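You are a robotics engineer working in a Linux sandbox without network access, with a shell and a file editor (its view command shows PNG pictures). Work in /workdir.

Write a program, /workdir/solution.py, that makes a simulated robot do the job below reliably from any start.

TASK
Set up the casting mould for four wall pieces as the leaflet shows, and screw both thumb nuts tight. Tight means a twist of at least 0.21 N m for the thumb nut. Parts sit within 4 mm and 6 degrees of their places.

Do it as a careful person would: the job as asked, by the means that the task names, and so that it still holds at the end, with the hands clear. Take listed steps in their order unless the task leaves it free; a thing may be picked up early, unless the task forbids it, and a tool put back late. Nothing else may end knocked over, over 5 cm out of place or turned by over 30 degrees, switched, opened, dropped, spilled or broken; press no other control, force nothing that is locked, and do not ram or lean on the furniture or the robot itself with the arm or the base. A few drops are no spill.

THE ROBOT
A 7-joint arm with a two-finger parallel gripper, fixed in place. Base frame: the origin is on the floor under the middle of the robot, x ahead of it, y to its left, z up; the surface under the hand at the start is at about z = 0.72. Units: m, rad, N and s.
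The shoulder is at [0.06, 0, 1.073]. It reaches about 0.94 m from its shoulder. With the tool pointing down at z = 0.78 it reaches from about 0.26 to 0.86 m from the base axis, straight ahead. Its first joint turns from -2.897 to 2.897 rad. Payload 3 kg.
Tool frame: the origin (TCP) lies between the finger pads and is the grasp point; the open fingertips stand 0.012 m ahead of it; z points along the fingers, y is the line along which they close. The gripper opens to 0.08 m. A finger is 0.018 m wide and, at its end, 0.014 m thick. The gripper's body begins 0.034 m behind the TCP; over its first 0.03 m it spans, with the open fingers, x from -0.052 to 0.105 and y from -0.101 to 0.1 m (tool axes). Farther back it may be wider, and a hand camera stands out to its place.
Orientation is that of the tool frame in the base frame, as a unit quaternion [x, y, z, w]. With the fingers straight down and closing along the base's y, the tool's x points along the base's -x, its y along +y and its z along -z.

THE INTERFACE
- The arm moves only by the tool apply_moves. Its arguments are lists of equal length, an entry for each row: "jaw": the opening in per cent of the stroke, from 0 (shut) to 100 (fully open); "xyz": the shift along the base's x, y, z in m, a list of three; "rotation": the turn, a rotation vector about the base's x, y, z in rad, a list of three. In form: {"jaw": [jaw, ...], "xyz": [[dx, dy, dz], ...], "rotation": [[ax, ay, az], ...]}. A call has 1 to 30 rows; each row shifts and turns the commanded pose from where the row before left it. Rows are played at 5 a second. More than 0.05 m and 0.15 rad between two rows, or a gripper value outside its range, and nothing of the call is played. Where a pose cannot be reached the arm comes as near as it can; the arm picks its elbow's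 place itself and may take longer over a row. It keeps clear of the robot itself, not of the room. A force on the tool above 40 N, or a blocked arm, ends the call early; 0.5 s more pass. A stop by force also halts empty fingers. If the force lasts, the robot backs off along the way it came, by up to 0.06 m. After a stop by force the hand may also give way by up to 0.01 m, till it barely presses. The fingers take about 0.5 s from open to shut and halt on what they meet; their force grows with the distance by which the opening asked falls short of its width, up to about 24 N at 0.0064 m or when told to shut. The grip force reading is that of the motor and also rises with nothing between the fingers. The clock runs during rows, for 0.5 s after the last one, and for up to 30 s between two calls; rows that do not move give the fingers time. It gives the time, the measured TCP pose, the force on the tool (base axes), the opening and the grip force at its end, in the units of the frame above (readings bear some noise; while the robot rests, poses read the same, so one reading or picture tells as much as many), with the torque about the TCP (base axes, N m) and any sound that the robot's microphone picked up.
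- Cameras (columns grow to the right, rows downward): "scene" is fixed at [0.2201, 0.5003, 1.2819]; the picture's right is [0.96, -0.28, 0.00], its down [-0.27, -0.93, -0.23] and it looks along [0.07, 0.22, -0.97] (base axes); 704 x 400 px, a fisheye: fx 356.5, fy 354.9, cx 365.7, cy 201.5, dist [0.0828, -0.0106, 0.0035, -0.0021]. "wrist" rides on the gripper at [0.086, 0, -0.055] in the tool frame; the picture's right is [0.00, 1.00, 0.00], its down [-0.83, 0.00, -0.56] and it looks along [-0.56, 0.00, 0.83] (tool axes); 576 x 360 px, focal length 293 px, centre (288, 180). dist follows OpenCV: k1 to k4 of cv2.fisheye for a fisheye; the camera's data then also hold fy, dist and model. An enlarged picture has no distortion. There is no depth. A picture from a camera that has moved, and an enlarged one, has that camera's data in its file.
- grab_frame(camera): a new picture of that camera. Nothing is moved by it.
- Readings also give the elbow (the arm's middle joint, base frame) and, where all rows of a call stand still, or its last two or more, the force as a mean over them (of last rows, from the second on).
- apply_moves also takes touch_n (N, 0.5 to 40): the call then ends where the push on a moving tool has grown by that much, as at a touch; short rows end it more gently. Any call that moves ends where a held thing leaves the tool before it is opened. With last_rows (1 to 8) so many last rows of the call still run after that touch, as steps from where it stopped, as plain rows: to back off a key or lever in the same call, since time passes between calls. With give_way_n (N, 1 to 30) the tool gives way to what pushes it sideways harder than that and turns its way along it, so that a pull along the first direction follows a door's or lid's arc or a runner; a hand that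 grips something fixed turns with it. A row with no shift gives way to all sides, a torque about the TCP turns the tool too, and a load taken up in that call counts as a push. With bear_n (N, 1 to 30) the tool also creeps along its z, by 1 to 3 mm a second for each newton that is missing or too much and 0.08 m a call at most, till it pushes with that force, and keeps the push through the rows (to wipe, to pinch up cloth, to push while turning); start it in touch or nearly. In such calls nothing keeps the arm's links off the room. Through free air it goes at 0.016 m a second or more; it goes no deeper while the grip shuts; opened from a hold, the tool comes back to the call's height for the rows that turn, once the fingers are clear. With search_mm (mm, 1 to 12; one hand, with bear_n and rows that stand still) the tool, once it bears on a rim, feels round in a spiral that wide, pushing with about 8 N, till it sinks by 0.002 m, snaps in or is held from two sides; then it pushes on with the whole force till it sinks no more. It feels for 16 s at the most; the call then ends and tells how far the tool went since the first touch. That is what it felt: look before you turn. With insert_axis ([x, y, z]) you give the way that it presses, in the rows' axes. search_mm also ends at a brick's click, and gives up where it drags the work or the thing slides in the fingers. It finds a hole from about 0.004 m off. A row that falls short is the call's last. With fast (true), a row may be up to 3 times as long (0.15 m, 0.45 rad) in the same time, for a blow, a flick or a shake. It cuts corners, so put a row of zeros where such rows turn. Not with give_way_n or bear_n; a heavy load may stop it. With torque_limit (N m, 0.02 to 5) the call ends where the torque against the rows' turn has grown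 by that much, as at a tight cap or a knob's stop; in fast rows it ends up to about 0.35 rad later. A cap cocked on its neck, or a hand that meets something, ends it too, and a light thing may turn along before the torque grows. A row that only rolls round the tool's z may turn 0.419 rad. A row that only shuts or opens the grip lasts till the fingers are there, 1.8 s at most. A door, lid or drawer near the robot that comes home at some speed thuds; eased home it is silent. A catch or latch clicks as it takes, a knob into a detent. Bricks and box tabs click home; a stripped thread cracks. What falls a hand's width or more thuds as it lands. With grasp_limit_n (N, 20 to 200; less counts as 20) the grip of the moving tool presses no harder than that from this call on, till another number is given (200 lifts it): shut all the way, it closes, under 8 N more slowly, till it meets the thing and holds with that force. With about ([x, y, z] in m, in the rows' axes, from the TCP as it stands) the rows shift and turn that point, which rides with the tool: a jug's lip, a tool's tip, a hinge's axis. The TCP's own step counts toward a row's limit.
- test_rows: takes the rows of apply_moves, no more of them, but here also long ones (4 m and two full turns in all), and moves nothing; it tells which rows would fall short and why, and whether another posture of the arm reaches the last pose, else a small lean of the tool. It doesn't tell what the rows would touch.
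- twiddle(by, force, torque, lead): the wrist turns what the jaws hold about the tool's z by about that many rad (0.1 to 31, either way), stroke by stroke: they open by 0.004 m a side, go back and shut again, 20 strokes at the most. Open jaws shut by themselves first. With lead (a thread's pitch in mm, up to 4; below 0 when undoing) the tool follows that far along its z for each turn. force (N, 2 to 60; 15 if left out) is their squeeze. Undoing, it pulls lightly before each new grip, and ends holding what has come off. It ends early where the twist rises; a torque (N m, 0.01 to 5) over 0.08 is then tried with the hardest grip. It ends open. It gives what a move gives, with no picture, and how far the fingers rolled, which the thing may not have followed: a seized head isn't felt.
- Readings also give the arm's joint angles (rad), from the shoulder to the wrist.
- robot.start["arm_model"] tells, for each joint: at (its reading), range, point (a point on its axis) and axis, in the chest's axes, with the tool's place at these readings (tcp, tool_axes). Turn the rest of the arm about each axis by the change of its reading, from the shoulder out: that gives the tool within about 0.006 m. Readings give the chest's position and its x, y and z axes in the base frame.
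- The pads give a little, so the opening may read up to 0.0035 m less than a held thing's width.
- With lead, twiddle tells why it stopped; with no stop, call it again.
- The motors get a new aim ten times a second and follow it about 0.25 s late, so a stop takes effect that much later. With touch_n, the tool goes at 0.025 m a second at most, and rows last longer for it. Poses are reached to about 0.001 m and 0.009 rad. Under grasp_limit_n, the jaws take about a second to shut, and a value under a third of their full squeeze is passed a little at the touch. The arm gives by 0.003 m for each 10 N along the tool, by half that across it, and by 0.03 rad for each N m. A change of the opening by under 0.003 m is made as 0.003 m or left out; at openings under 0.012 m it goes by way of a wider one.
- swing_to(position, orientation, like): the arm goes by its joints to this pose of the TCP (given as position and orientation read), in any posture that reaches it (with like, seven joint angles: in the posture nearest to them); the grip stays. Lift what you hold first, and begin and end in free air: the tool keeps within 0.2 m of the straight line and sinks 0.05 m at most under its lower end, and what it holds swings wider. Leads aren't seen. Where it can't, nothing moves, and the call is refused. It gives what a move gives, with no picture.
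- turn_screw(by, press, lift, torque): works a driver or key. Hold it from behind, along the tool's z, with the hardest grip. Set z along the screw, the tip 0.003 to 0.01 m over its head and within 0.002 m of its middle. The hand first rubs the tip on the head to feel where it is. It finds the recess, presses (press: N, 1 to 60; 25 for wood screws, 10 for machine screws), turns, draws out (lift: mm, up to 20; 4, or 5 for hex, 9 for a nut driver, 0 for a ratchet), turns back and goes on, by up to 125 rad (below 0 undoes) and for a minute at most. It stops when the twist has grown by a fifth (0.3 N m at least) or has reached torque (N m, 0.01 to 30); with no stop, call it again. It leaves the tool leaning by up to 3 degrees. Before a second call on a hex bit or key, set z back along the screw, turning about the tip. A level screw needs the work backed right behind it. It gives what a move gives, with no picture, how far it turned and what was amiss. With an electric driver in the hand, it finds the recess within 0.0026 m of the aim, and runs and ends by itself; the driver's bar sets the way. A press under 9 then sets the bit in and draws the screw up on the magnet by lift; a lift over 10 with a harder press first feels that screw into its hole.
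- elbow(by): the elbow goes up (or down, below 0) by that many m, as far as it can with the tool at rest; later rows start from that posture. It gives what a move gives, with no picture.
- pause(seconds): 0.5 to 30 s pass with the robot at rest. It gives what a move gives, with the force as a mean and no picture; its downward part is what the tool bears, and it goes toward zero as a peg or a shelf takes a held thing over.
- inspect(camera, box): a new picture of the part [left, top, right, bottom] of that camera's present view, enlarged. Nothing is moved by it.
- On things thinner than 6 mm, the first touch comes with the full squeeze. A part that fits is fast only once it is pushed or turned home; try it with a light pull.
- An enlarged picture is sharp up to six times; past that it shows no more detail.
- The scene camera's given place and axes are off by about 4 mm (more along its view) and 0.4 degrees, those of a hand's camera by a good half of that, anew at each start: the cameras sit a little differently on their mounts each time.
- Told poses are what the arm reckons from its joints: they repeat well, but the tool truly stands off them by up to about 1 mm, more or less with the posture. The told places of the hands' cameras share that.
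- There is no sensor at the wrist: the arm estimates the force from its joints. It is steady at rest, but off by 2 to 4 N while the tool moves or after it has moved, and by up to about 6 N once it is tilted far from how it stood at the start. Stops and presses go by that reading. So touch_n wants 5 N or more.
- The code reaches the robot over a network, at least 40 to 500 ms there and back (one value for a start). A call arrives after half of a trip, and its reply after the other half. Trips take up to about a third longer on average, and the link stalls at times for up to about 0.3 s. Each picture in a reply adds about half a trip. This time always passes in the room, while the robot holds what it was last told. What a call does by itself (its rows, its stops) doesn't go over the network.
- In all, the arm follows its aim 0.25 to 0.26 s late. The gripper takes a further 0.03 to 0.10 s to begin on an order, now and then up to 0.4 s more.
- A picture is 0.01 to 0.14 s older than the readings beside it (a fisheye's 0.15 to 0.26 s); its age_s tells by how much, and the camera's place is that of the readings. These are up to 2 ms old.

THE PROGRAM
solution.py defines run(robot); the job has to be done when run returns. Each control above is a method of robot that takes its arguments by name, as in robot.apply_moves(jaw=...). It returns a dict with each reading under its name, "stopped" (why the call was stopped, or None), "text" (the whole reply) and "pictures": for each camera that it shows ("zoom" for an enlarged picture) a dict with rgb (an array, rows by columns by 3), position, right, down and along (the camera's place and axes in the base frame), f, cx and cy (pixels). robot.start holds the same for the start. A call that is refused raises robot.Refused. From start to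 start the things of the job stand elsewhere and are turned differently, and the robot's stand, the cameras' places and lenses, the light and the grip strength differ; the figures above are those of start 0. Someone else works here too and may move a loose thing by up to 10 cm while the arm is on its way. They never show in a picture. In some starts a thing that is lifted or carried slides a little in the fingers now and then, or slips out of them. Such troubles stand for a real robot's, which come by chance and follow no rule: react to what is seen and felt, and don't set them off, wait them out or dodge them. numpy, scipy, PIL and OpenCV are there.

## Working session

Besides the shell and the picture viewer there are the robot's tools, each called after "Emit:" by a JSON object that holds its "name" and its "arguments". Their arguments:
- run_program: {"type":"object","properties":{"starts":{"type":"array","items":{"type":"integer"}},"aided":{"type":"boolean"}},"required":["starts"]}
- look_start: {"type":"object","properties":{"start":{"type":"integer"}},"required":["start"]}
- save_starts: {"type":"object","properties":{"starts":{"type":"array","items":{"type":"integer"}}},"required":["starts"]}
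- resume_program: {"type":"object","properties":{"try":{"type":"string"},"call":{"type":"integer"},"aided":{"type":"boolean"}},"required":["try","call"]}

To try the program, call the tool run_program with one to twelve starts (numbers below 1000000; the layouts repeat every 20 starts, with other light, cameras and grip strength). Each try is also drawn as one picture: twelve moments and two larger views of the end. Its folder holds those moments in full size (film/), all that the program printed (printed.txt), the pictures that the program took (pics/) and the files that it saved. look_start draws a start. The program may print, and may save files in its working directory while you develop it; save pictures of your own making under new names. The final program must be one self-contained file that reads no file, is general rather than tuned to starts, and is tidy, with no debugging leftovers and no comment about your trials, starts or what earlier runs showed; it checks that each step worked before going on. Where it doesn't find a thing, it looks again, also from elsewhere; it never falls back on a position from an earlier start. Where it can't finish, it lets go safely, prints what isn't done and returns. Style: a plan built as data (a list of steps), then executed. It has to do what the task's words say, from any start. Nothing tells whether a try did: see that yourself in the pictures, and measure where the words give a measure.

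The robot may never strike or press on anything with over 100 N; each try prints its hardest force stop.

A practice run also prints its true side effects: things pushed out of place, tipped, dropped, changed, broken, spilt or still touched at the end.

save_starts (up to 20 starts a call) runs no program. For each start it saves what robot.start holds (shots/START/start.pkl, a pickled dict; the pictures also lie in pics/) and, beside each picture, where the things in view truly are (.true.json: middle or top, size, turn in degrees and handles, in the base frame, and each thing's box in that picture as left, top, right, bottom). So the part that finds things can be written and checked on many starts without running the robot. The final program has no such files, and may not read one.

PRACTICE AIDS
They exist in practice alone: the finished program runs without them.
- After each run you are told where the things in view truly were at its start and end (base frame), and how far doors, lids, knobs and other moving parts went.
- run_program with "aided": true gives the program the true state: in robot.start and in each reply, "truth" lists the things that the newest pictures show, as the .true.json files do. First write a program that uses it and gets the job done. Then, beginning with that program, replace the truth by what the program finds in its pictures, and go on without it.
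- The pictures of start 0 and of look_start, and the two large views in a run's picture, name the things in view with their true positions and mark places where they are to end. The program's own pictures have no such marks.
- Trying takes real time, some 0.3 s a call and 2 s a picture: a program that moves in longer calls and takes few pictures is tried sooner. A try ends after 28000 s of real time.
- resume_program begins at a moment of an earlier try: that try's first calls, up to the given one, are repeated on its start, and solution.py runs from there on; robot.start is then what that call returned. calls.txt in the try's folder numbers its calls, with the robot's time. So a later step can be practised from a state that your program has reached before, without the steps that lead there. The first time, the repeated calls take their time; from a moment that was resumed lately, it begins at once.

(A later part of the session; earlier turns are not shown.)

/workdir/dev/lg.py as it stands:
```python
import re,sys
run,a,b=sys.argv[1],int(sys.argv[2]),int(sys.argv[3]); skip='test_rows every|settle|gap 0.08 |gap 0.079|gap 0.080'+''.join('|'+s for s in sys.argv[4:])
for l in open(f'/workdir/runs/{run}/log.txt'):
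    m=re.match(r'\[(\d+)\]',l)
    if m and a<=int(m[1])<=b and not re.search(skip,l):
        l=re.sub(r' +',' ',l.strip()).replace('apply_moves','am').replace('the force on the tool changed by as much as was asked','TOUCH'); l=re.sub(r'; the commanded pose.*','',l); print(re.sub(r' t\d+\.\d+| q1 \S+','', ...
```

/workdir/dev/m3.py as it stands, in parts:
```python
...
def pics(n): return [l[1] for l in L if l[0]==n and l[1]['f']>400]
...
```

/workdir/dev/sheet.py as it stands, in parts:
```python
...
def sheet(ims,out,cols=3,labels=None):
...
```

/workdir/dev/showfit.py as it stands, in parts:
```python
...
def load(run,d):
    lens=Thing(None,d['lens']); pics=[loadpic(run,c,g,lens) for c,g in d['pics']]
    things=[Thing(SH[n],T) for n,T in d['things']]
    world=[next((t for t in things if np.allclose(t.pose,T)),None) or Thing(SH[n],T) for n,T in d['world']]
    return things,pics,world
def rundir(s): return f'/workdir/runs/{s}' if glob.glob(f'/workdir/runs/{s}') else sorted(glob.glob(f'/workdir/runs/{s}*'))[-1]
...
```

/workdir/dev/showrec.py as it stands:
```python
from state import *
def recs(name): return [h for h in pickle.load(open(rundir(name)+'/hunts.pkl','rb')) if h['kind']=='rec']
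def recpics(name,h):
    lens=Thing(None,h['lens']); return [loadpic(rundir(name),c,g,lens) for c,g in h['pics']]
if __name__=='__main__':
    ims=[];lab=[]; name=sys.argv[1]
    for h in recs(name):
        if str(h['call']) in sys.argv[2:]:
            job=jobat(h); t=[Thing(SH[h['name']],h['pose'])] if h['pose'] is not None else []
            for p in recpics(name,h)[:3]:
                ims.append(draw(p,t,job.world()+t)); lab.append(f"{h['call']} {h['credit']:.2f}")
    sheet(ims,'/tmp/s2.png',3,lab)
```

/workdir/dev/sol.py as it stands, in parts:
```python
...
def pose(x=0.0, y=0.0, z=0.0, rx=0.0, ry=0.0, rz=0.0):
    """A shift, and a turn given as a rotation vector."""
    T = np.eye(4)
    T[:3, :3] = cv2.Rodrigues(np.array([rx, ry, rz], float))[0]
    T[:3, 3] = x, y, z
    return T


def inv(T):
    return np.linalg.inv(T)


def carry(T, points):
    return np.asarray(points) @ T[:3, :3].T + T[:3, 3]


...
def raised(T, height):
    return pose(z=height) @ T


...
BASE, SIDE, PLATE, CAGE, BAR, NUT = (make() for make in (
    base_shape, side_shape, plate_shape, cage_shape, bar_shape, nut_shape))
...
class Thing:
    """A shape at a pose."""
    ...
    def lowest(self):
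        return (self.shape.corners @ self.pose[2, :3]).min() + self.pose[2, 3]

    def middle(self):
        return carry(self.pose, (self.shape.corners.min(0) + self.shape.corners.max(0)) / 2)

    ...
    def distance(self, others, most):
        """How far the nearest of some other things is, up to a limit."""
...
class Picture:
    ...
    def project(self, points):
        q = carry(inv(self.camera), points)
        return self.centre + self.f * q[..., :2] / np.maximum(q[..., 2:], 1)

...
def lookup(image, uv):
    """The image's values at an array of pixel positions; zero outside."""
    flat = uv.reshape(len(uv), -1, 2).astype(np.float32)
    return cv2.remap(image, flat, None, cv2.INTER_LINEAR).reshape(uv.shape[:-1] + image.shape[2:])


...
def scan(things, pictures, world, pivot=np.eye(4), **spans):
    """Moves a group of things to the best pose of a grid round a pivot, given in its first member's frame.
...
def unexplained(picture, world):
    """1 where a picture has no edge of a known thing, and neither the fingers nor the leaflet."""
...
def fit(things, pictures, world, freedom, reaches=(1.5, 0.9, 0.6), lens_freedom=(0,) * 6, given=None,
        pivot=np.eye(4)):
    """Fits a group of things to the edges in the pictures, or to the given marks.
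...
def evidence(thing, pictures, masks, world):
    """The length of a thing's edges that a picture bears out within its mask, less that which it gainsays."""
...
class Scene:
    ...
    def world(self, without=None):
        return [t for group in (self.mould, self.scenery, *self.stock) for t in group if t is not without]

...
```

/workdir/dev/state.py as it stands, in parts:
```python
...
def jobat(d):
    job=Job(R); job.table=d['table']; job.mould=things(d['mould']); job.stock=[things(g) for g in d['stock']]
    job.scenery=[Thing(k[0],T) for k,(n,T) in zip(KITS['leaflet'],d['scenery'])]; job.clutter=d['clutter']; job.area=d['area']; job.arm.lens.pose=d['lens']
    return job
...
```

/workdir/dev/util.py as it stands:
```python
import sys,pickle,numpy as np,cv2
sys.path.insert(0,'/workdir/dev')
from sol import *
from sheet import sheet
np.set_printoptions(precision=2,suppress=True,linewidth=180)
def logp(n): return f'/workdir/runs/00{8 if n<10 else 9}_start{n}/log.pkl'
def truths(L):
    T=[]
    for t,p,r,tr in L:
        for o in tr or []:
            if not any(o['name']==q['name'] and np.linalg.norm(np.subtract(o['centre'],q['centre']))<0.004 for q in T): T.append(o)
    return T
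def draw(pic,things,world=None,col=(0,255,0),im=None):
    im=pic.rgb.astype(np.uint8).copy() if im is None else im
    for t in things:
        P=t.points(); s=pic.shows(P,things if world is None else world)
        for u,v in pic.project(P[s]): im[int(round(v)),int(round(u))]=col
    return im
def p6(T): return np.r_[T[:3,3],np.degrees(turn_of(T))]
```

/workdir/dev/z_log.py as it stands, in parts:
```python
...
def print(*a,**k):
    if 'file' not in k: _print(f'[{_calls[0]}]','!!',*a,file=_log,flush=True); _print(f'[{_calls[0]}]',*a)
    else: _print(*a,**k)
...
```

View /tmp/s2.png

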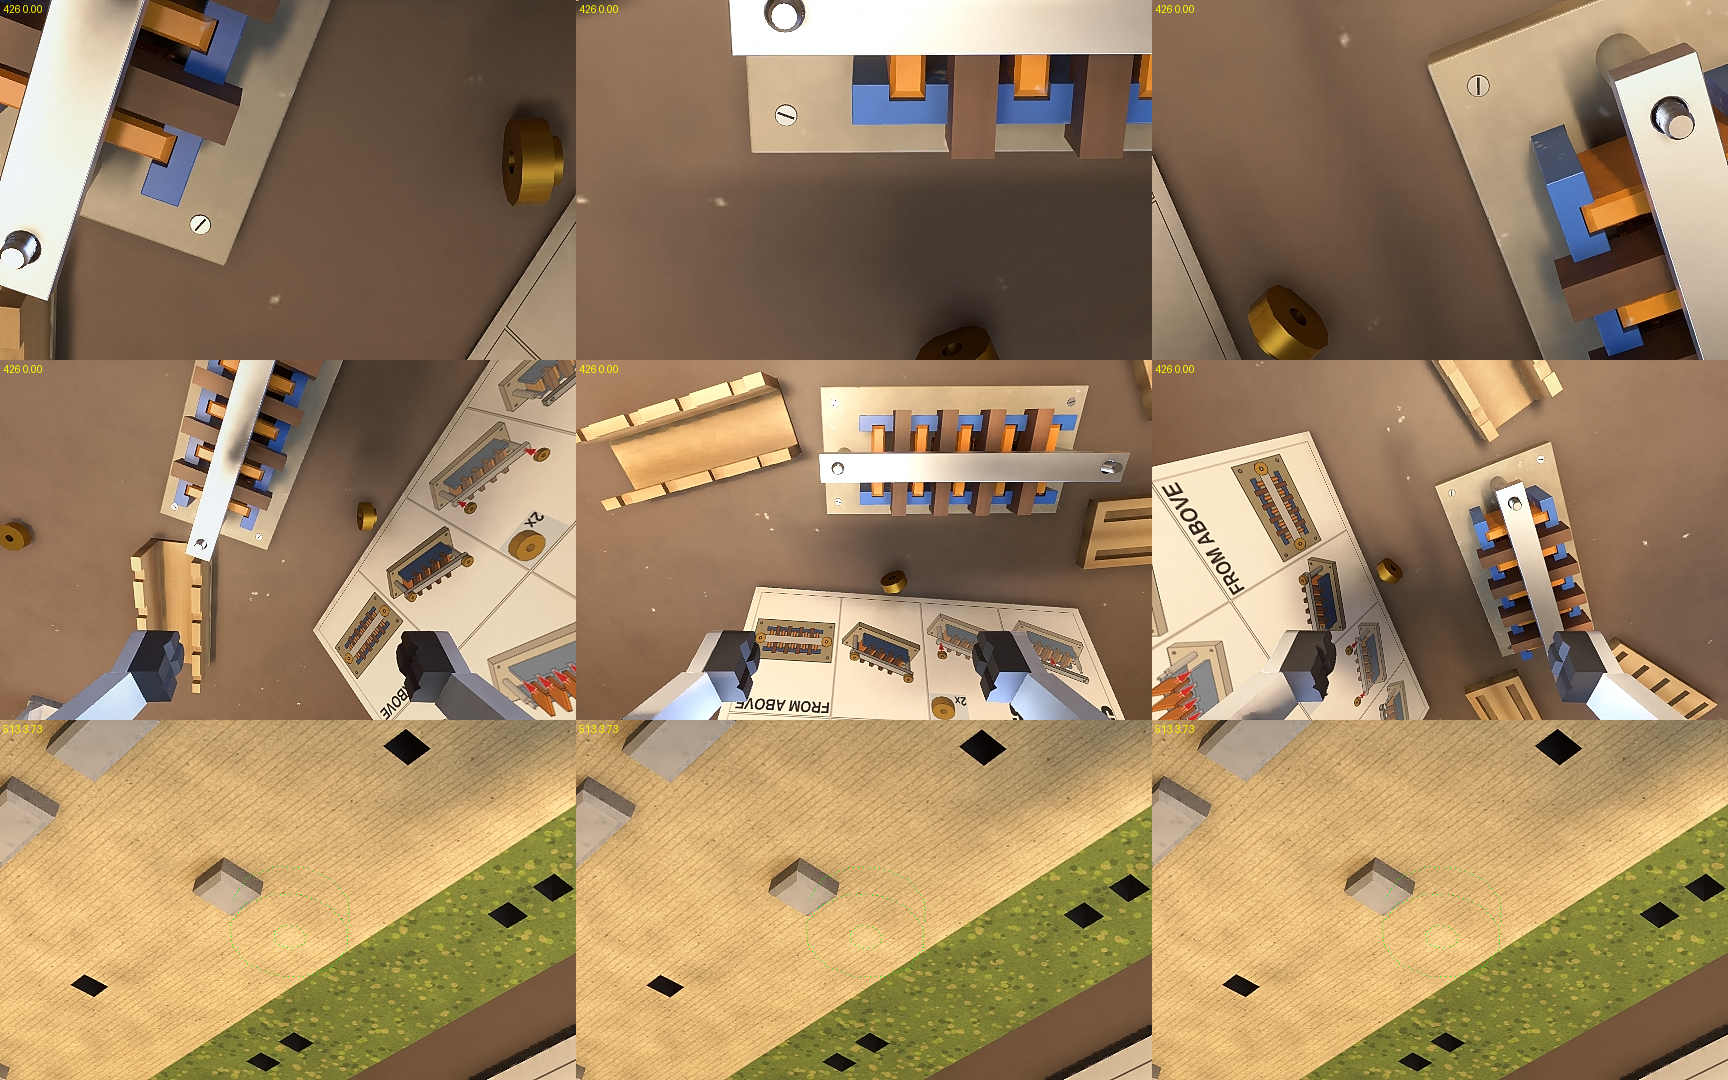

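```bash
cd /workdir/dev; sed -i "s/l=re.sub(r'; the commanded pose.\*','',l);/l=re.sub(r'; the commanded pose.*| \\\\|? ?stops so far.*','',l);/" lg.py; python lg.py 024_start123 350 412 | cut -c1-210 | head -70; python lg.py 024_start123 1 250 | grep -n -i "stopped\|!!" | head -5 | cut -c1-250
```

```text
[350] recognise cage reach 150 credit 3.05 480.0 445.6 729.2 / -72.5 -43.1 49.8 (8.3s)
[352] checked cage 28.12 from 164.5 83.7 -11.0 / -55.0 -73.5 85.3 grip -39.7 -6.7 -6.1 / 78.8 22.2 -25.3 w 29 open 36 tilt 0.00 vague DETOUR -263.6 -112.7 -11.9 / -28.1 100.0 -117.5 topples (6.2s)
[353] am 24 [0.4666, 0.4072, 0.8069] F [-0.5, 0.2, -0.4] gap 0.0358
[354] am 10 {'touch_n': 12} [0.467, 0.4075, 0.763] F [0.7, -1.2, 1.8] gap 0.0358
[356] fit pinpoint cage 1 0.61 at 477.0 442.9 732.3 / -72.6 -42.9 49.5 d -2.3 -2.9 1.7 / 0.0 -0.8 0.1
[356] fit pinpoint cage 1 0.63 at 476.0 442.5 733.4 / -72.6 -42.6 49.8 d -0.8 -1.1 0.8 / 0.1 -0.0 0.3
[357] am 2 [0.4628, 0.4041, 0.7613] F [0.8, -0.1, 1.0] gap 0.0358
[358] am 7 {'touch_n': 10} [0.463, 0.4042, 0.7389] F [0.5, -2.1, 1.0] gap 0.0358
[359] am 3 [0.463, 0.4042, 0.7389] F [0.4, -2.1, 0.7] gap 0.0
[360] am 3 [0.4629, 0.4042, 0.7389] F [0.4, -2.0, 0.6] gap 0.0361
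[360] !! hang cage 4 in its notches: the cage was missed by the fingers
[361] am 7 [0.4628, 0.4042, 0.7794] F [-0.3, 0.7, -2.8] gap 0.0361
[362] am 7 [0.4626, 0.404, 0.9103] F [-0.2, -1.5, -2.2] gap 0.0361
[371] recognise cage reach 150 credit 1.90 489.1 447.3 731.6 / 48.8 -71.3 -94.0 (8.3s)
[373] checked cage 29.32 from 169.7 91.3 -8.5 / 66.0 -43.3 -57.3 grip 4.5 12.3 -9.6 / -5.8 -105.6 -138.1 w 28 open 35 tilt 0.00 vague DETOUR -261.1 -110.2 -5.6 / 71.6 25.0 32.0 topples (6.1s)
[374] am 22 [0.4989, 0.4382, 0.8115] F [-0.2, -1.3, 2.6] gap 0.035
[375] am 10 {'touch_n': 12} [0.4987, 0.4382, 0.7695] F [1.1, -1.6, 2.4] gap 0.035
[377] fit pinpoint cage 1 0.44 at 488.1 446.1 732.5 / 49.1 -70.9 -93.5 d -0.0 0.7 0.7 / 0.0 -0.4 -0.1
[377] fit pinpoint cage 1 0.63 at 487.9 445.5 734.2 / 49.0 -71.2 -93.9 d 0.7 1.7 0.4 / 0.0 -0.4 -0.2
[378] am 2 [0.4975, 0.4365, 0.7661] F [0.9, -0.1, 1.1] gap 0.035
[379] am 2 [0.4981, 0.4371, 0.7649] F [1.2, -1.9, -0.1] gap 0.035
[380] am 2 [0.4971, 0.4367, 0.7654] F [2.0, -0.9, 2.5] gap 0.035
[381] am 2 [0.4981, 0.4361, 0.7654] F [1.9, -0.2, 0.8] gap 0.035
[382] am 7 {'touch_n': 10} [0.4982, 0.4366, 0.7435] F [1.2, 1.4, 0.4] gap 0.035
[383] am 3 [0.498, 0.4366, 0.7453] F [-0.5, -2.9, 5.2] gap 0.0
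[384] am 3 [0.4979, 0.4364, 0.7455] F [1.3, -2.9, 3.1] gap 0.035
[384] !! hang cage 4 in its notches: the cage was missed by the fingers
[385] am 7 [0.4984, 0.4365, 0.7834] F [-0.4, -1.5, -0.8] gap 0.035
[386] am 7 [0.4982, 0.4358, 0.9101] F [0.4, -2.3, -0.7] gap 0.035
[395] recognise cage reach 150 credit 1.51 496.8 442.4 725.0 / -78.7 -56.6 53.0 (9.8s)
[397] checked cage 27.33 from 178.7 93.2 -15.1 / -55.8 -89.9 85.3 grip -25.9 -13.5 -11.0 / 89.4 11.8 11.8 w 22 open 34 tilt 0.25 DETOUR -302.0 -124.3 -14.8 / -40.0 105.9 -102.8 topples (6.1s)
[398] am 18 [0.4968, 0.4145, 0.8104] F [-1.7, -4.0, -0.5] gap 0.0342
[399] am 10 {'touch_n': 12} [0.4978, 0.4139, 0.7824] F [-1.0, -0.6, 2.7] gap 0.0342
[399] !! hang cage 4 in its notches: a move was stopped (stopped in row 8: TOUCH
[400] am 7 [0.495, 0.4155, 0.822] F [-0.4, -1.2, -1.7] gap 0.0342
[402] checked cage 31.33 from 178.7 93.2 -15.1 / -55.8 -89.9 85.3 grip -25.9 -13.5 -11.0 / 89.4 11.8 11.8 w 22 open 34 tilt 0.25 DETOUR -302.0 -124.3 -14.8 / -40.0 105.9 -102.8 topples (5.7s)
[403] am 15 [0.496, 0.415, 0.8099] F [-1.0, -2.2, 1.0] gap 0.0342
[404] am 10 {'touch_n': 12} [0.4968, 0.4147, 0.7825] F [1.1, -1.3, 2.7] gap 0.0342
[404] !! hang cage 4 in its notches: a move was stopped (stopped in row 8: TOUCH
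[405] am 7 [0.4947, 0.4156, 0.8221] F [-1.2, -2.8, -0.3] gap 0.0342
[407] checked cage 35.33 from 178.7 93.2 -15.1 / -55.8 -89.9 85.3 grip -25.9 -13.5 -11.0 / 89.4 11.8 11.8 w 22 open 34 tilt 0.25 DETOUR -302.0 -124.3 -14.8 / -40.0 105.9 -102.8 topples (6.0s)
[408] am 15 [0.4969, 0.4146, 0.8099] F [-0.2, -0.1, 0.4] gap 0.0342
[409] am 10 {'touch_n': 12} [0.4967, 0.4146, 0.7825] F [0.5, 0.3, 2.4] gap 0.0342
[409] !! hang cage 4 in its notches: a move was stopped (stopped in row 8: TOUCH
[410] am 7 [0.4956, 0.4154, 0.8231] F [0.4, -2.3, -1.9] gap 0.0342
[412] checked cage 39.33 from 178.7 93.2 -15.1 / -55.8 -89.9 85.3 grip -25.9 -13.5 -11.0 / 89.4 11.8 11.8 w 22 open 34 tilt 0.25 DETOUR -302.0 -124.3 -14.8 / -40.0 105.9 -102.8 topples (5.7s)
116:[115] !! set plate 1 into its grooves: the plate has slipped out
```

```bash
cd /workdir/dev; python lg.py 024_start113 245 470 'apply_moves (2|6|7) +t' 'apply_moves +(2|6|7) +t' | cut -c1-200 | head -90
```

```text
[246] am 3 [0.4215, -0.3004, 0.8628] F [0.7, 0.2, -1.2] gap 0.0171
[246] INJECT cage tool over table 141
[247] am 4 [0.4217, -0.3004, 0.8744] F [2.0, 0.4, -0.6] gap 0.0171
[248] am 3 [0.4217, -0.3005, 0.8744] F [1.9, 0.3, -0.6] gap 0.0
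[248] !! hang cage 1 in its notches: the cage has slipped out
[258] recognise cage reach 150 credit 1.64 426.0 -311.5 786.3 / 44.1 5.5 14.3 (8.9s)
[260] checked cage 14.97 from 250.0 -93.5 45.0 / 31.0 40.4 99.2 grip 49.5 0.0 -0.5 / 0.0 30.0 0.0 w 12 open 24 tilt 0.90 DETOUR 224.9 8.1 21.7 / -110.5 -29.8 -110.4 (34.9s)
[261] am 29 [0.4786, -0.3178, 0.8584] F [-2.0, 0.2, -1.4] gap 0.0239
[262] am 12 {'touch_n': 12} [0.4818, -0.3174, 0.8137] F [0.5, 0.0, 1.6] gap 0.0236 stopped in row 12: TOUCH
[262] !! hang cage 1 in its notches: a move was stopped (stopped in row 12: TOUCH
[265] checked cage 18.97 from 250.0 -93.5 45.0 / 31.0 40.4 99.2 grip 49.5 0.0 -0.5 / 0.0 30.0 0.0 w 12 open 24 tilt 0.90 DETOUR 224.9 8.1 21.7 / -110.5 -29.8 -110.4 (32.7s)
[266] am 11 [0.4786, -0.317, 0.8582] F [0.4, 0.0, -1.5] gap 0.0239
[267] am 12 {'touch_n': 12} [0.4811, -0.317, 0.8139] F [-0.3, 0.6, 1.8] gap 0.0236 stopped in row 12: TOUCH
[267] !! hang cage 1 in its notches: a move was stopped (stopped in row 12: TOUCH
[270] checked cage 22.97 from 250.0 -93.5 45.0 / 31.0 40.4 99.2 grip 49.5 0.0 -0.5 / 0.0 30.0 0.0 w 12 open 24 tilt 0.90 DETOUR 224.9 8.1 21.7 / -110.5 -29.8 -110.4 (33.9s)
[271] am 11 [0.4785, -0.3172, 0.8588] F [-0.3, -1.1, -0.2] gap 0.0239
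[272] am 12 {'touch_n': 12} [0.4811, -0.3173, 0.8139] F [-0.6, -1.1, 0.4] gap 0.0239 stopped in row 12: TOUCH
[272] !! hang cage 1 in its notches: a move was stopped (stopped in row 12: TOUCH
[275] checked cage 23.94 from 250.0 -93.5 45.0 / 31.0 40.4 99.2 grip 0.1 2.9 -9.3 / -44.3 0.3 -0.1 w 26 open 33 tilt 0.00 vague DETOUR 224.7 33.3 22.1 / 8.6 62.8 153.6 topples (37.9s)
[276] am 21 [0.4243, -0.3033, 0.8237] F [1.2, -0.6, 0.5] gap 0.0331
[277] am 4 {'touch_n': 12} [0.4243, -0.3032, 0.8092] F [1.5, 0.0, -0.8] gap 0.0331
[279] fit pinpoint cage 1 0.72 at 425.4 -311.6 786.8 / 44.1 5.6 14.4 d -0.6 0.4 0.4 / 0.0 0.1 0.1
[279] fit pinpoint cage 1 0.76 at 425.3 -311.6 786.9 / 44.6 5.7 14.4 d -0.1 0.0 0.1 / 0.5 0.1 -0.1
[284] am 7 {'touch_n': 10} [0.4233, -0.3031, 0.7819] F [1.0, -0.1, 0.3] gap 0.0331
[285] am 3 [0.4233, -0.3031, 0.7819] F [1.2, -0.1, -0.2] gap 0.0122
[287] am 23 [0.5451, -0.2842, 0.8341] F [1.4, -0.4, 0.3] gap 0.0122
[288] am 6 {'touch_n': 12} [0.5455, -0.2841, 0.7949] F [0.6, -1.5, 0.3] gap 0.0122
[289] am 13 {'touch_n': 10} [0.5451, -0.284, 0.7662] F [-0.8, 0.2, 0.3] gap 0.0122 stopped in row 13: TOUCH
[290] am 3 [0.5451, -0.284, 0.7662] F [-0.5, 0.3, -0.1] gap 0.019
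[291] am 8 [0.545, -0.2844, 0.826] F [1.2, 0.0, -0.2] gap 0.019
[291] !! hang cage 1 in its notches: the cage has to be looked at again
[293] am 3 [0.5448, -0.2844, 0.9117] F [0.7, -1.1, -0.5] gap 0.019
[302] recognise cage reach 150 credit 3.05 595.5 -297.8 728.9 / -56.1 72.9 -84.3 (9.9s)
[304] checked cage 24.67 from 235.8 75.7 -13.1 / -81.4 10.4 -11.9 grip -33.5 -14.0 -11.0 / 0.0 127.3 -127.3 w 22 open 34 tilt 0.15 DETOUR 259.8 54.0 -11.6 / -77.3 31.8 -36.7 topples (3.6s)
[305] am 21 [0.588, -0.2608, 0.77] F [0.8, -0.7, -0.2] gap 0.0346
[307] fit pinpoint cage 1 0.54 at 595.3 -298.4 730.1 / -55.8 73.3 -84.7 d 0.7 -1.3 0.2 / 0.0 0.5 -0.1
[307] fit pinpoint cage 1 0.54 at 595.2 -298.4 730.6 / -55.6 73.0 -84.9 d 0.0 -0.5 -0.0 / 0.4 0.0 -0.0
[311] am 7 {'touch_n': 10} [0.5915, -0.2625, 0.7435] F [0.9, -0.2, 0.5] gap 0.0346
[312] am 3 [0.5915, -0.2628, 0.7449] F [0.5, -0.1, 3.0] gap 0.0
[313] am 3 [0.5916, -0.262, 0.7432] F [0.2, 0.5, -0.6] gap 0.0338
[313] !! hang cage 1 in its notches: the cage was missed by the fingers
[324] recognise cage reach 150 credit 3.04 605.7 -303.8 731.7 / -50.9 74.4 -91.4 (9.7s)
[326] checked cage 25.01 from 241.8 85.9 -10.2 / -77.7 14.4 -18.1 grip 33.5 -11.0 -11.0 / 0.0 127.3 -127.3 w 22 open 34 tilt 0.20 DETOUR 212.4 43.9 -8.3 / -68.3 -46.5 57.0 topples (3.6s)
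[327] am 30 [0.5768, -0.328, 0.8114] F [0.8, -0.8, 0.6] gap 0.0346
[329] am 7 {'touch_n': 12} [0.5754, -0.328, 0.7677] F [1.4, -0.9, 2.2] gap 0.0346
[331] fit pinpoint cage 1 0.60 at 604.2 -306.7 733.7 / -51.0 74.3 -91.4 d 1.8 -2.0 0.1 / 0.0 -0.1 0.0
[331] fit pinpoint cage 1 0.58 at 603.6 -307.5 734.9 / -50.8 73.9 -91.5 d 1.0 -1.2 0.1 / 0.4 -0.1 -0.0
[333] am 7 {'touch_n': 10} [0.5793, -0.3345, 0.7433] F [2.1, -0.6, -0.2] gap 0.0346
[334] am 3 [0.5799, -0.3338, 0.7447] F [1.7, 0.7, 3.6] gap 0.0
[335] am 3 [0.5798, -0.3337, 0.7436] F [0.9, -0.2, 1.1] gap 0.0338
[335] !! hang cage 1 in its notches: the cage was missed by the fingers
[346] recognise cage reach 150 credit 2.49 615.9 -304.2 733.3 / 62.7 49.8 63.8 (9.4s)
[348] checked cage 24.79 from 242.1 96.1 -8.7 / 11.6 102.9 133.1 grip 33.5 14.0 -11.0 / 0.0 127.3 127.3 w 22 open 34 tilt 0.26 DETOUR 227.2 5.9 -4.7 / 74.3 11.1 13.2 topples (3.4s)
[349] am 30 [0.6037, -0.2668, 0.8411] F [1.5, -0.2, 0.0] gap 0.0342
[352] fit pinpoint cage 1 0.62 at 616.6 -300.1 735.0 / 62.7 49.8 63.8 d 1.1 1.7 0.2 / -0.0 0.0 0.0
[352] fit pinpoint cage 1 0.62 at 616.6 -299.8 735.5 / 62.8 49.6 64.1 d 0.3 0.5 0.0 / -0.1 0.0 0.3
[354] am 7 {'touch_n': 10} [0.611, -0.2637, 0.7465] F [1.1, -0.7, -0.2] gap 0.0342
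[355] am 3 [0.6109, -0.2636, 0.7466] F [1.2, -0.5, 0.0] gap 0.0
[356] am 3 [0.611, -0.2637, 0.7466] F [1.3, -0.6, -0.2] gap 0.0338
[356] !! hang cage 1 in its notches: the cage was missed by the fingers
[368] recognise cage reach 150 credit 2.85 617.2 -306.3 739.1 / -47.6 64.2 -92.4 (9.9s)
[370] checked cage 23.93 from 244.2 97.5 -3.0 / -69.6 10.2 -15.3 grip -33.5 -11.0 -11.0 / 0.0 127.3 -127.3 w 22 open 34 tilt 0.35 DETOUR 245.3 6.3 0.3 / -11.1 96.8 -139.3 topples (3.8s)
[371] am 30 [0.6042, -0.2664, 0.8433] F [1.1, -0.2, 1.2] gap 0.0338
[372] am 5 [0.6045, -0.2667, 0.7872] F [0.3, -0.9, 0.2] gap 0.0338
[373] am 4 {'touch_n': 12} [0.6043, -0.2669, 0.7726] F [2.8, -2.1, 1.6] gap 0.0338
[375] fit pinpoint cage 1 0.69 at 615.7 -306.9 739.1 / -47.6 64.2 -92.4 d -0.4 0.0 0.2 / -0.0 0.1 -0.0
[375] fit pinpoint cage 1 0.69 at 615.3 -306.9 740.1 / -46.7 63.1 -92.9 d 0.1 -1.1 0.0 / 1.3 -0.1 0.1
[379] am 7 {'touch_n': 10} [0.6113, -0.2697, 0.7462] F [2.5, -1.1, 1.0] gap 0.0338
[380] am 3 [0.6118, -0.27, 0.7462] F [2.4, -0.6, 1.0] gap 0.0
[381] am 3 [0.6118, -0.27, 0.7462] F [2.3, -1.5, 1.2] gap 0.0338
[381] !! hang cage 1 in its notches: the cage was missed by the fingers
[393] recognise cage reach 150 credit 2.10 621.3 -308.6 730.2 / -52.1 73.9 -88.6 (9.5s)
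[395] checked cage 24.65 from 246.6 101.5 -11.9 / -78.7 13.4 -15.4 grip -33.5 -14.0 -11.0 / 0.0 127.3 -127.3 w 22 open 34 tilt 0.19 DETOUR 261.2 52.3 -9.1 / -74.1 34.1 -40.5 topples (3.1s)
[396] am 21 [0.6134, -0.2707, 0.7695] F [1.8, 0.3, 0.4] gap 0.0342
[398] fit pinpoint cage 1 0.59 at 620.6 -309.5 731.2 / -52.0 74.0 -88.7 d -0.4 -1.1 -0.1 / 0.0 0.1 -0.0
[398] fit pinpoint cage 1 0.64 at 620.7 -309.4 731.7 / -51.7 73.5 -89.3 d -0.2 -0.6 0.1 / 0.6 0.2 -0.3
[400] am 7 {'touch_n': 10} [0.619, -0.2731, 0.7438] F [0.9, -0.1, 0.6] gap 0.0342
[401] am 3 [0.6191, -0.2732, 0.7451] F [0.2, 0.4, 3.8] gap 0.0
[402] am 3 [0.6194, -0.2732, 0.743] F [0.9, 0.1, 0.2] gap 0.0338
[402] !! hang cage 1 in its notches: the cage was missed by the fingers
[413] recognise cage reach 150 credit 3.05 628.0 -314.9 734.2 / -45.7 74.3 -97.2 (9.7s)
[415] checked cage 24.55 from 252.8 108.3 -7.9 / -73.5 17.3 -22.6 grip -33.5 -14.0 -11.0 / 0.0 127.3 -127.3 w 22 open 34 tilt 0.27 DETOUR 234.9 9.5 -4.5 / -27.4 91.4 -120.3 topples (3.2s)
[416] am 30 [0.6244, -0.275, 0.8138] F [2.0, -0.7, 1.9] gap 0.0346
[417] am 3 [0.6244, -0.2751, 0.7855] F [1.2, -0.1, 2.0] gap 0.0346
[418] am 4 {'touch_n': 12} [0.6239, -0.2749, 0.7717] F [0.9, -0.3, 1.4] gap 0.0346
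[420] fit pinpoint cage 1 0.81 at 627.4 -315.1 734.9 / -45.7 74.2 -97.2 d 0.5 -0.9 -0.2 / -0.0 -0.1 0.0
[420] fit pinpoint cage 1 0.82 at 627.3 -315.2 735.3 / -45.7 74.0 -97.4 d 0.1 -0.3 0.0 / 0.2 -0.0 -0.1
[423] am 7 {'touch_n': 10} [0.63, -0.2781, 0.7457] F [1.5, 0.5, 1.2] gap 0.0346
[424] am 3 [0.6299, -0.2781, 0.7456] F [1.6, 0.2, 1.3] gap 0.0
[425] am 3 [0.6299, -0.2781, 0.7456] F [1.7, 0.3, 1.4] gap 0.0338
```

```bash
cd /workdir/dev; python showrec.py 024_start113 302 346 368; python showfit.py 024_start113 307:pinpoint 375:pinpoint 420:pinpoint
```

```text
(no output)
```

View /tmp/s2.png

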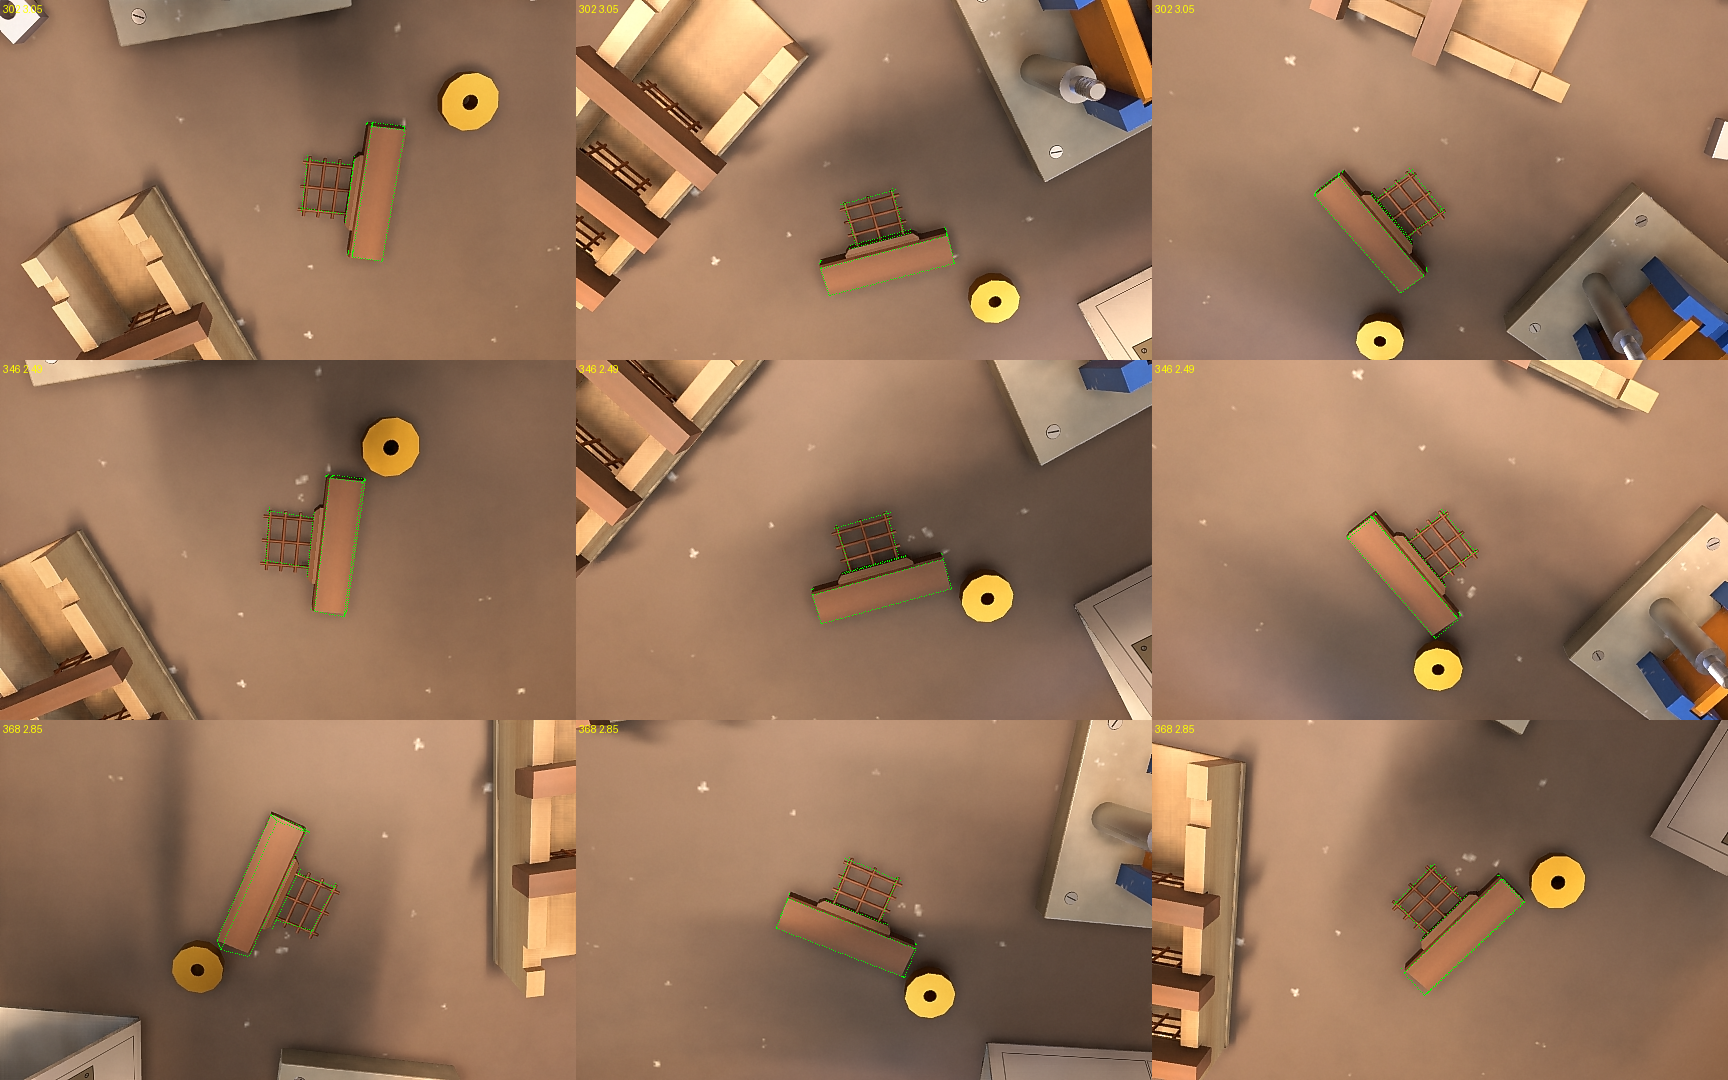

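```bash
cd /workdir/dev; cat > t_flat.py <<'E'
from showrec import *
def laid(part,table):
    up=part.pose[2,:3]; k=np.abs(up).argmax(); ax=part.pose[:3,k]*np.sign(up[k])
    T=pose(*part.middle())@pose(0,0,0,*Rotation.align_vectors([[0,0,1]],[ax])[0].as_rotvec())@pose(*-part.middle())@part.pose
    t=Thing(part.shape,T); t.pose=raised(T,table-t.lowest()); return t
for name in sys.argv[1:]:
  for h in recs(name):
    if h['name']!='cage' or h['pose'] is None: continue
    job=jobat(h); pics=recpics(name,h); w=job.world(); masks=[unexplained(p,w) for p in pics]
    a=Thing(CAGE,h['pose']); b=laid(a,job.table)
    level=inv(b.pose)@pose(*b.pose[:3,3],rz=np.arctan2(*b.pose[1::-1,0]))
    scan([b],pics,w+[b],level,x=(6,1.5),y=(9,1.5),rz=(0.06,0.03))
    fit([b],pics,w+[b],(3,3,0,0,0,0.1),(2,1.2,0.8),pivot=level)
    c=Thing(CAGE,b.pose); fit([c],pics,w+[c],(4,4,4,.1,.1,.1),(1.2,.8))
    ev=lambda t:evidence(t,pics,masks,w)/CAGE.radius
    f=lambda t:f'z{t.pose[2,3]-job.table:5.1f} up {np.round(t.pose[2,:3],2)} low {t.lowest()-job.table:4.1f} ev {ev(t):.2f}'
    print(name[-3:],h['call'],f(a),'|',f'{ev(b):.2f} d{t0:.0f}' if (t0:=b.distance(w,30)) else '','|',f(c))
E
python t_flat.py 024_start113 024_start123 024_start116 024_start120 024_start114 024_start115 024_start117 024_start121 024_start122
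```

```text
113 258 z 64.9 up [0.   0.7  0.72] low 22.4 ev 1.64 | -1.47 d-3 | z 58.9 up [-0.01 -0.05  1.  ] low -0.2 ev -0.79
113 302 z  7.5 up [-0.   -0.99  0.15] low -1.4 ev 3.05 | 1.18 d22 | z  7.0 up [-0.   -1.    0.05] low -0.1 ev 1.75
113 324 z 10.4 up [ 0.   -0.98  0.2 ] low -1.8 ev 3.11 | 2.14 d12 | z  6.1 up [-0.01 -1.   -0.01] low -0.3 ev 1.90
113 346 z 12.0 up [-0.01  0.97  0.26] low -3.6 ev 2.98 | 2.45 d7 | z  6.3 up [-0.01  1.    0.01] low -0.6 ev 2.18
113 368 z 17.7 up [ 0.01 -0.94  0.34] low -2.9 ev 3.21 | 2.03 d8 | z  6.6 up [-0. -1. -0.] low  0.4 ev 2.10
113 393 z  8.8 up [-0.01 -0.98  0.19] low -2.5 ev 2.29 | 2.08 d8 | z  7.2 up [-0.   -1.    0.05] low  0.3 ev 1.84
113 413 z 12.8 up [-0.   -0.96  0.26] low -3.0 ev 3.47 | 1.95 d9 | z  6.9 up [-0.01 -1.    0.04] low -0.1 ev 2.20
113 436 z  7.8 up [-0.   -0.99  0.11] low -0.4 ev 2.41 | 2.12 d10 | z  7.5 up [ 0.   -1.    0.08] low  0.0 ev 2.46
113 464 z  9.5 up [-0.   -0.99  0.17] low -0.7 ev 4.07 | 2.58 d30 | z  6.2 up [-0.01 -1.    0.02] low -0.6 ev 2.64
123 321 z 12.6 up [ 0.02 -0.96  0.29] low -4.9 ev 2.31 | 0.94 d0 | z  6.5 up [-0.   -1.    0.02] low  0.2 ev 1.49
123 350 z  9.3 up [ 0.01 -0.99  0.16] low -0.3 ev 3.05 | 1.94 d0 | z  5.5 up [ 0.01 -1.   -0.02] low -1.0 ev 1.75
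123 371 z 11.7 up [-0.01  0.96  0.26] low -4.1 ev 2.41 | 1.95 d-4 | z  5.5 up [-0.01  1.   -0.03] low -0.9 ev 1.72
123 395 z  5.1 up [ 0.02 -1.   -0.04] low -1.7 ev 2.00 | 1.24 d-4 | z  5.0 up [ 0.01 -1.   -0.06] low -1.5 ev 1.84
116 249 z 68.0 up [-0.  0.  1.] low  9.0 ev 4.07 | -1.47 d-5 | z 59.5 up [ 0. -0.  1.] low  0.4 ev -1.37
116 339 z 19.2 up [ 0.32 -0.95 -0.04] low  0.2 ev 1.59 | -1.84 d-3 | z  7.5 up [ 0.02 -1.   -0.04] low  0.5 ev -1.44
116 348 z 18.4 up [ 0.31 -0.95 -0.  ] low -0.4 ev 1.65 | -1.08 d-3 | z  6.7 up [ 0.01 -1.    0.05] low -0.7 ev -0.98
116 370 z 19.9 up [ 0.32 -0.95  0.03] low  0.2 ev 2.11 | -0.48 d-3 | z  6.8 up [ 0.02 -1.    0.01] low -0.1 ev -0.19
116 398 z 10.4 up [-0.   -0.98  0.21] low -2.2 ev 2.81 | -1.21 d30 | z  6.3 up [-0.02 -1.   -0.01] low -0.4 ev -0.12
116 421 z 11.2 up [0.01 0.98 0.21] low -1.9 ev 2.74 | 0.26 d30 | z  7.1 up [0.01 1.   0.04] low -0.1 ev 0.46
116 450 z  9.8 up [0.   0.97 0.23] low -4.2 ev 2.43 | 1.36 d30 | z  6.2 up [ 0.01  1.   -0.  ] low -0.3 ev 1.41
116 471 z  8.9 up [ 0.   -0.99  0.14] low  0.1 ev 2.27 | 2.10 d30 | z  5.9 up [-0.01 -1.   -0.01] low -0.4 ev 2.12
116 495 z  7.7 up [0.   0.99 0.11] low -0.4 ev 1.91 | 0.05 d30 | z  7.3 up [0.   1.   0.05] low  0.3 ev 1.44
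116 540 z 11.9 up [-0.02 -0.97  0.23] low -2.4 ev 2.15 | 1.68 d30 | z  5.6 up [-0.01 -1.   -0.03] low -0.7 ev 1.87
116 560 z 11.3 up [0.01 0.97 0.24] low -3.3 ev 2.84 | 1.61 d30 | z  6.3 up [0.01 1.   0.  ] low -0.0 ev 1.47
116 581 z  7.5 up [-0.   -0.99  0.11] low -0.8 ev 2.50 | 1.55 d30 | z  5.6 up [-0.   -1.   -0.02] low -0.6 ev 1.60
120 242 z 68.1 up [-0. -0.  1.] low  9.1 ev 3.78 | -1.26 d-3 | z 58.2 up [-0. -0.  1.] low -0.9 ev -1.37
120 287 z 66.3 up [0.   0.69 0.72] low 23.6 ev 1.77 | -2.02 d-4 | z 59.2 up [0.01 0.01 1.  ] low  0.0 ev -2.03
120 313 z  1.2 up [-0.01 -0.01 -1.  ] low  0.8 ev 3.71 | 2.45 d8 | z  1.4 up [-0. -0. -1.] low  1.2 ev 3.58
120 322 z  1.3 up [-0.    0.01 -1.  ] low  1.2 ev 3.93 | 3.64 d8 | z  0.9 up [ 0.  0. -1.] low  0.9 ev 3.91
120 345 z  7.3 up [ 0.   -0.99 -0.15] low  1.2 ev 1.55 | -0.74 d-6 | z  7.5 up [ 0. -1.  0.] low  1.4 ev -0.39
120 354 z  7.2 up [-0.   -0.99 -0.15] low  1.2 ev 2.15 | -1.14 d-6 | z  7.8 up [ 0.01 -1.   -0.01] low  1.3 ev -0.15
114 248 z 68.4 up [ 0.   -0.01  1.  ] low  9.4 ev 3.85 | -1.22 d-4 | z 58.8 up [ 0.   -0.01  1.  ] low -0.3 ev -1.30
115 270 z 91.3 up [ 0.   -0.01  1.  ] low 32.2 ev 2.45 | -0.35 d-4 | z 58.1 up [0.   0.05 1.  ] low -1.0 ev 0.08
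117 362 z 67.5 up [-0.    0.01  1.  ] low  8.4 ev 4.23 | -0.95 d-4 | z 60.7 up [0.   0.04 1.  ] low  1.8 ev -0.16
121 264 z 68.2 up [-0.  0.  1.] low  9.2 ev 3.58 | -1.36 d-5 | z 59.4 up [-0.02  0.02  1.  ] low  0.1 ev -1.04
122 293 z 68.0 up [0. 0. 1.] low  8.9 ev 3.99 | -0.77 d-3 | z 58.1 up [-0.   -0.02  1.  ] low -0.9 ev -0.71
```

View /tmp/s.png

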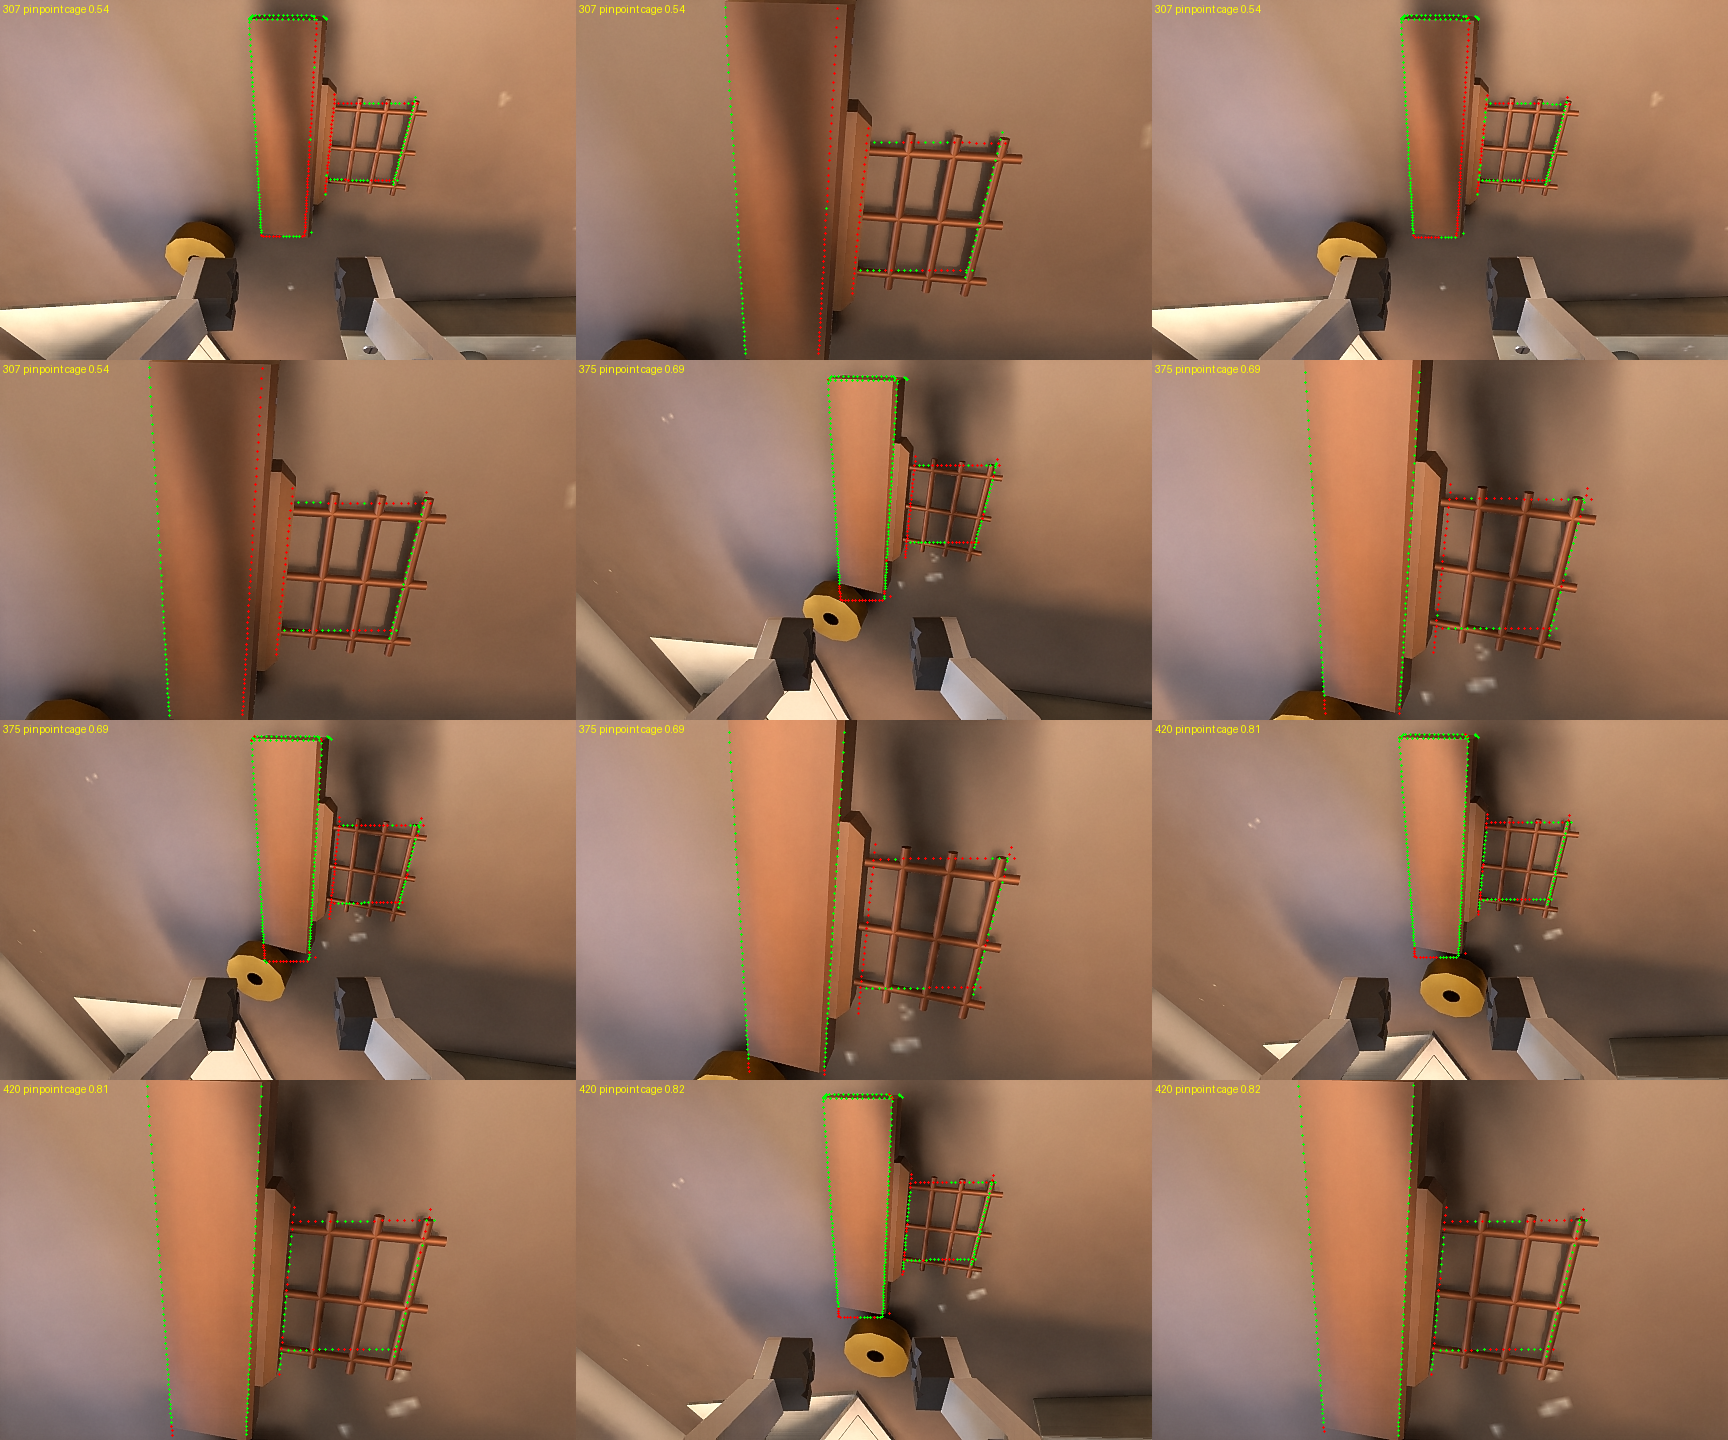

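```bash
cd /workdir/dev; cat > t_cagem.py <<'E'
from t_flat import *
name='024_start113'; ims=[];lab=[]
for call in (346,413):
    h=[h for h in recs(name) if h['call']==call][0]
    job=jobat(h); pics=recpics(name,h); w=job.world()
    D=[d for d in pickle.load(open(rundir(name)+'/fits.pkl','rb')) if d['who']=='pinpoint' and d['call']>call][0]
    close=load(rundir(name),D)[1][:1]
    b=laid(Thing(CAGE,h['pose']),job.table)
    level=inv(b.pose)@pose(*b.pose[:3,3],rz=np.arctan2(*b.pose[1::-1,0]))
    scan([b],pics,w+[b],level,x=(6,1.5),y=(9,1.5),rz=(0.06,0.03)); fit([b],pics,w+[b],(3,3,0,0,0,0.1),(2,1.2,0.8),pivot=level)
    s=np.sign(b.pose[2,1])
    for p in pics[:2]+close:
      for y in (6,0):
        X,Z=np.meshgrid(np.arange(-48,48,1/6),np.arange(6,-64,-1/6))
        im=lookup(p.rgb,p.project(carry(b.pose,np.dstack([X,X*0+s*y,Z]))))
        im=np.clip((im-im.mean())*1.6+128,0,255).astype(np.uint8).copy()
        for z in range(0,-61,-10):
            for x in range(-40,41,10): cv2.circle(im,(int((x+48)*6),int((6-z)*6)),1,(0,255,0),-1)
        ims.append(im); lab.append(f'{call} y={y}')
sheet(ims[:6]+ims[10:],'/tmp/s.png',2,lab[:6]+lab[10:])
E
sed -i 's/^for name in sys.argv\[1:\]:/for name in sys.argv[1:] if __name__=="__main__" else []:/' t_flat.py; python t_cagem.py
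```

```text
(no output)
```

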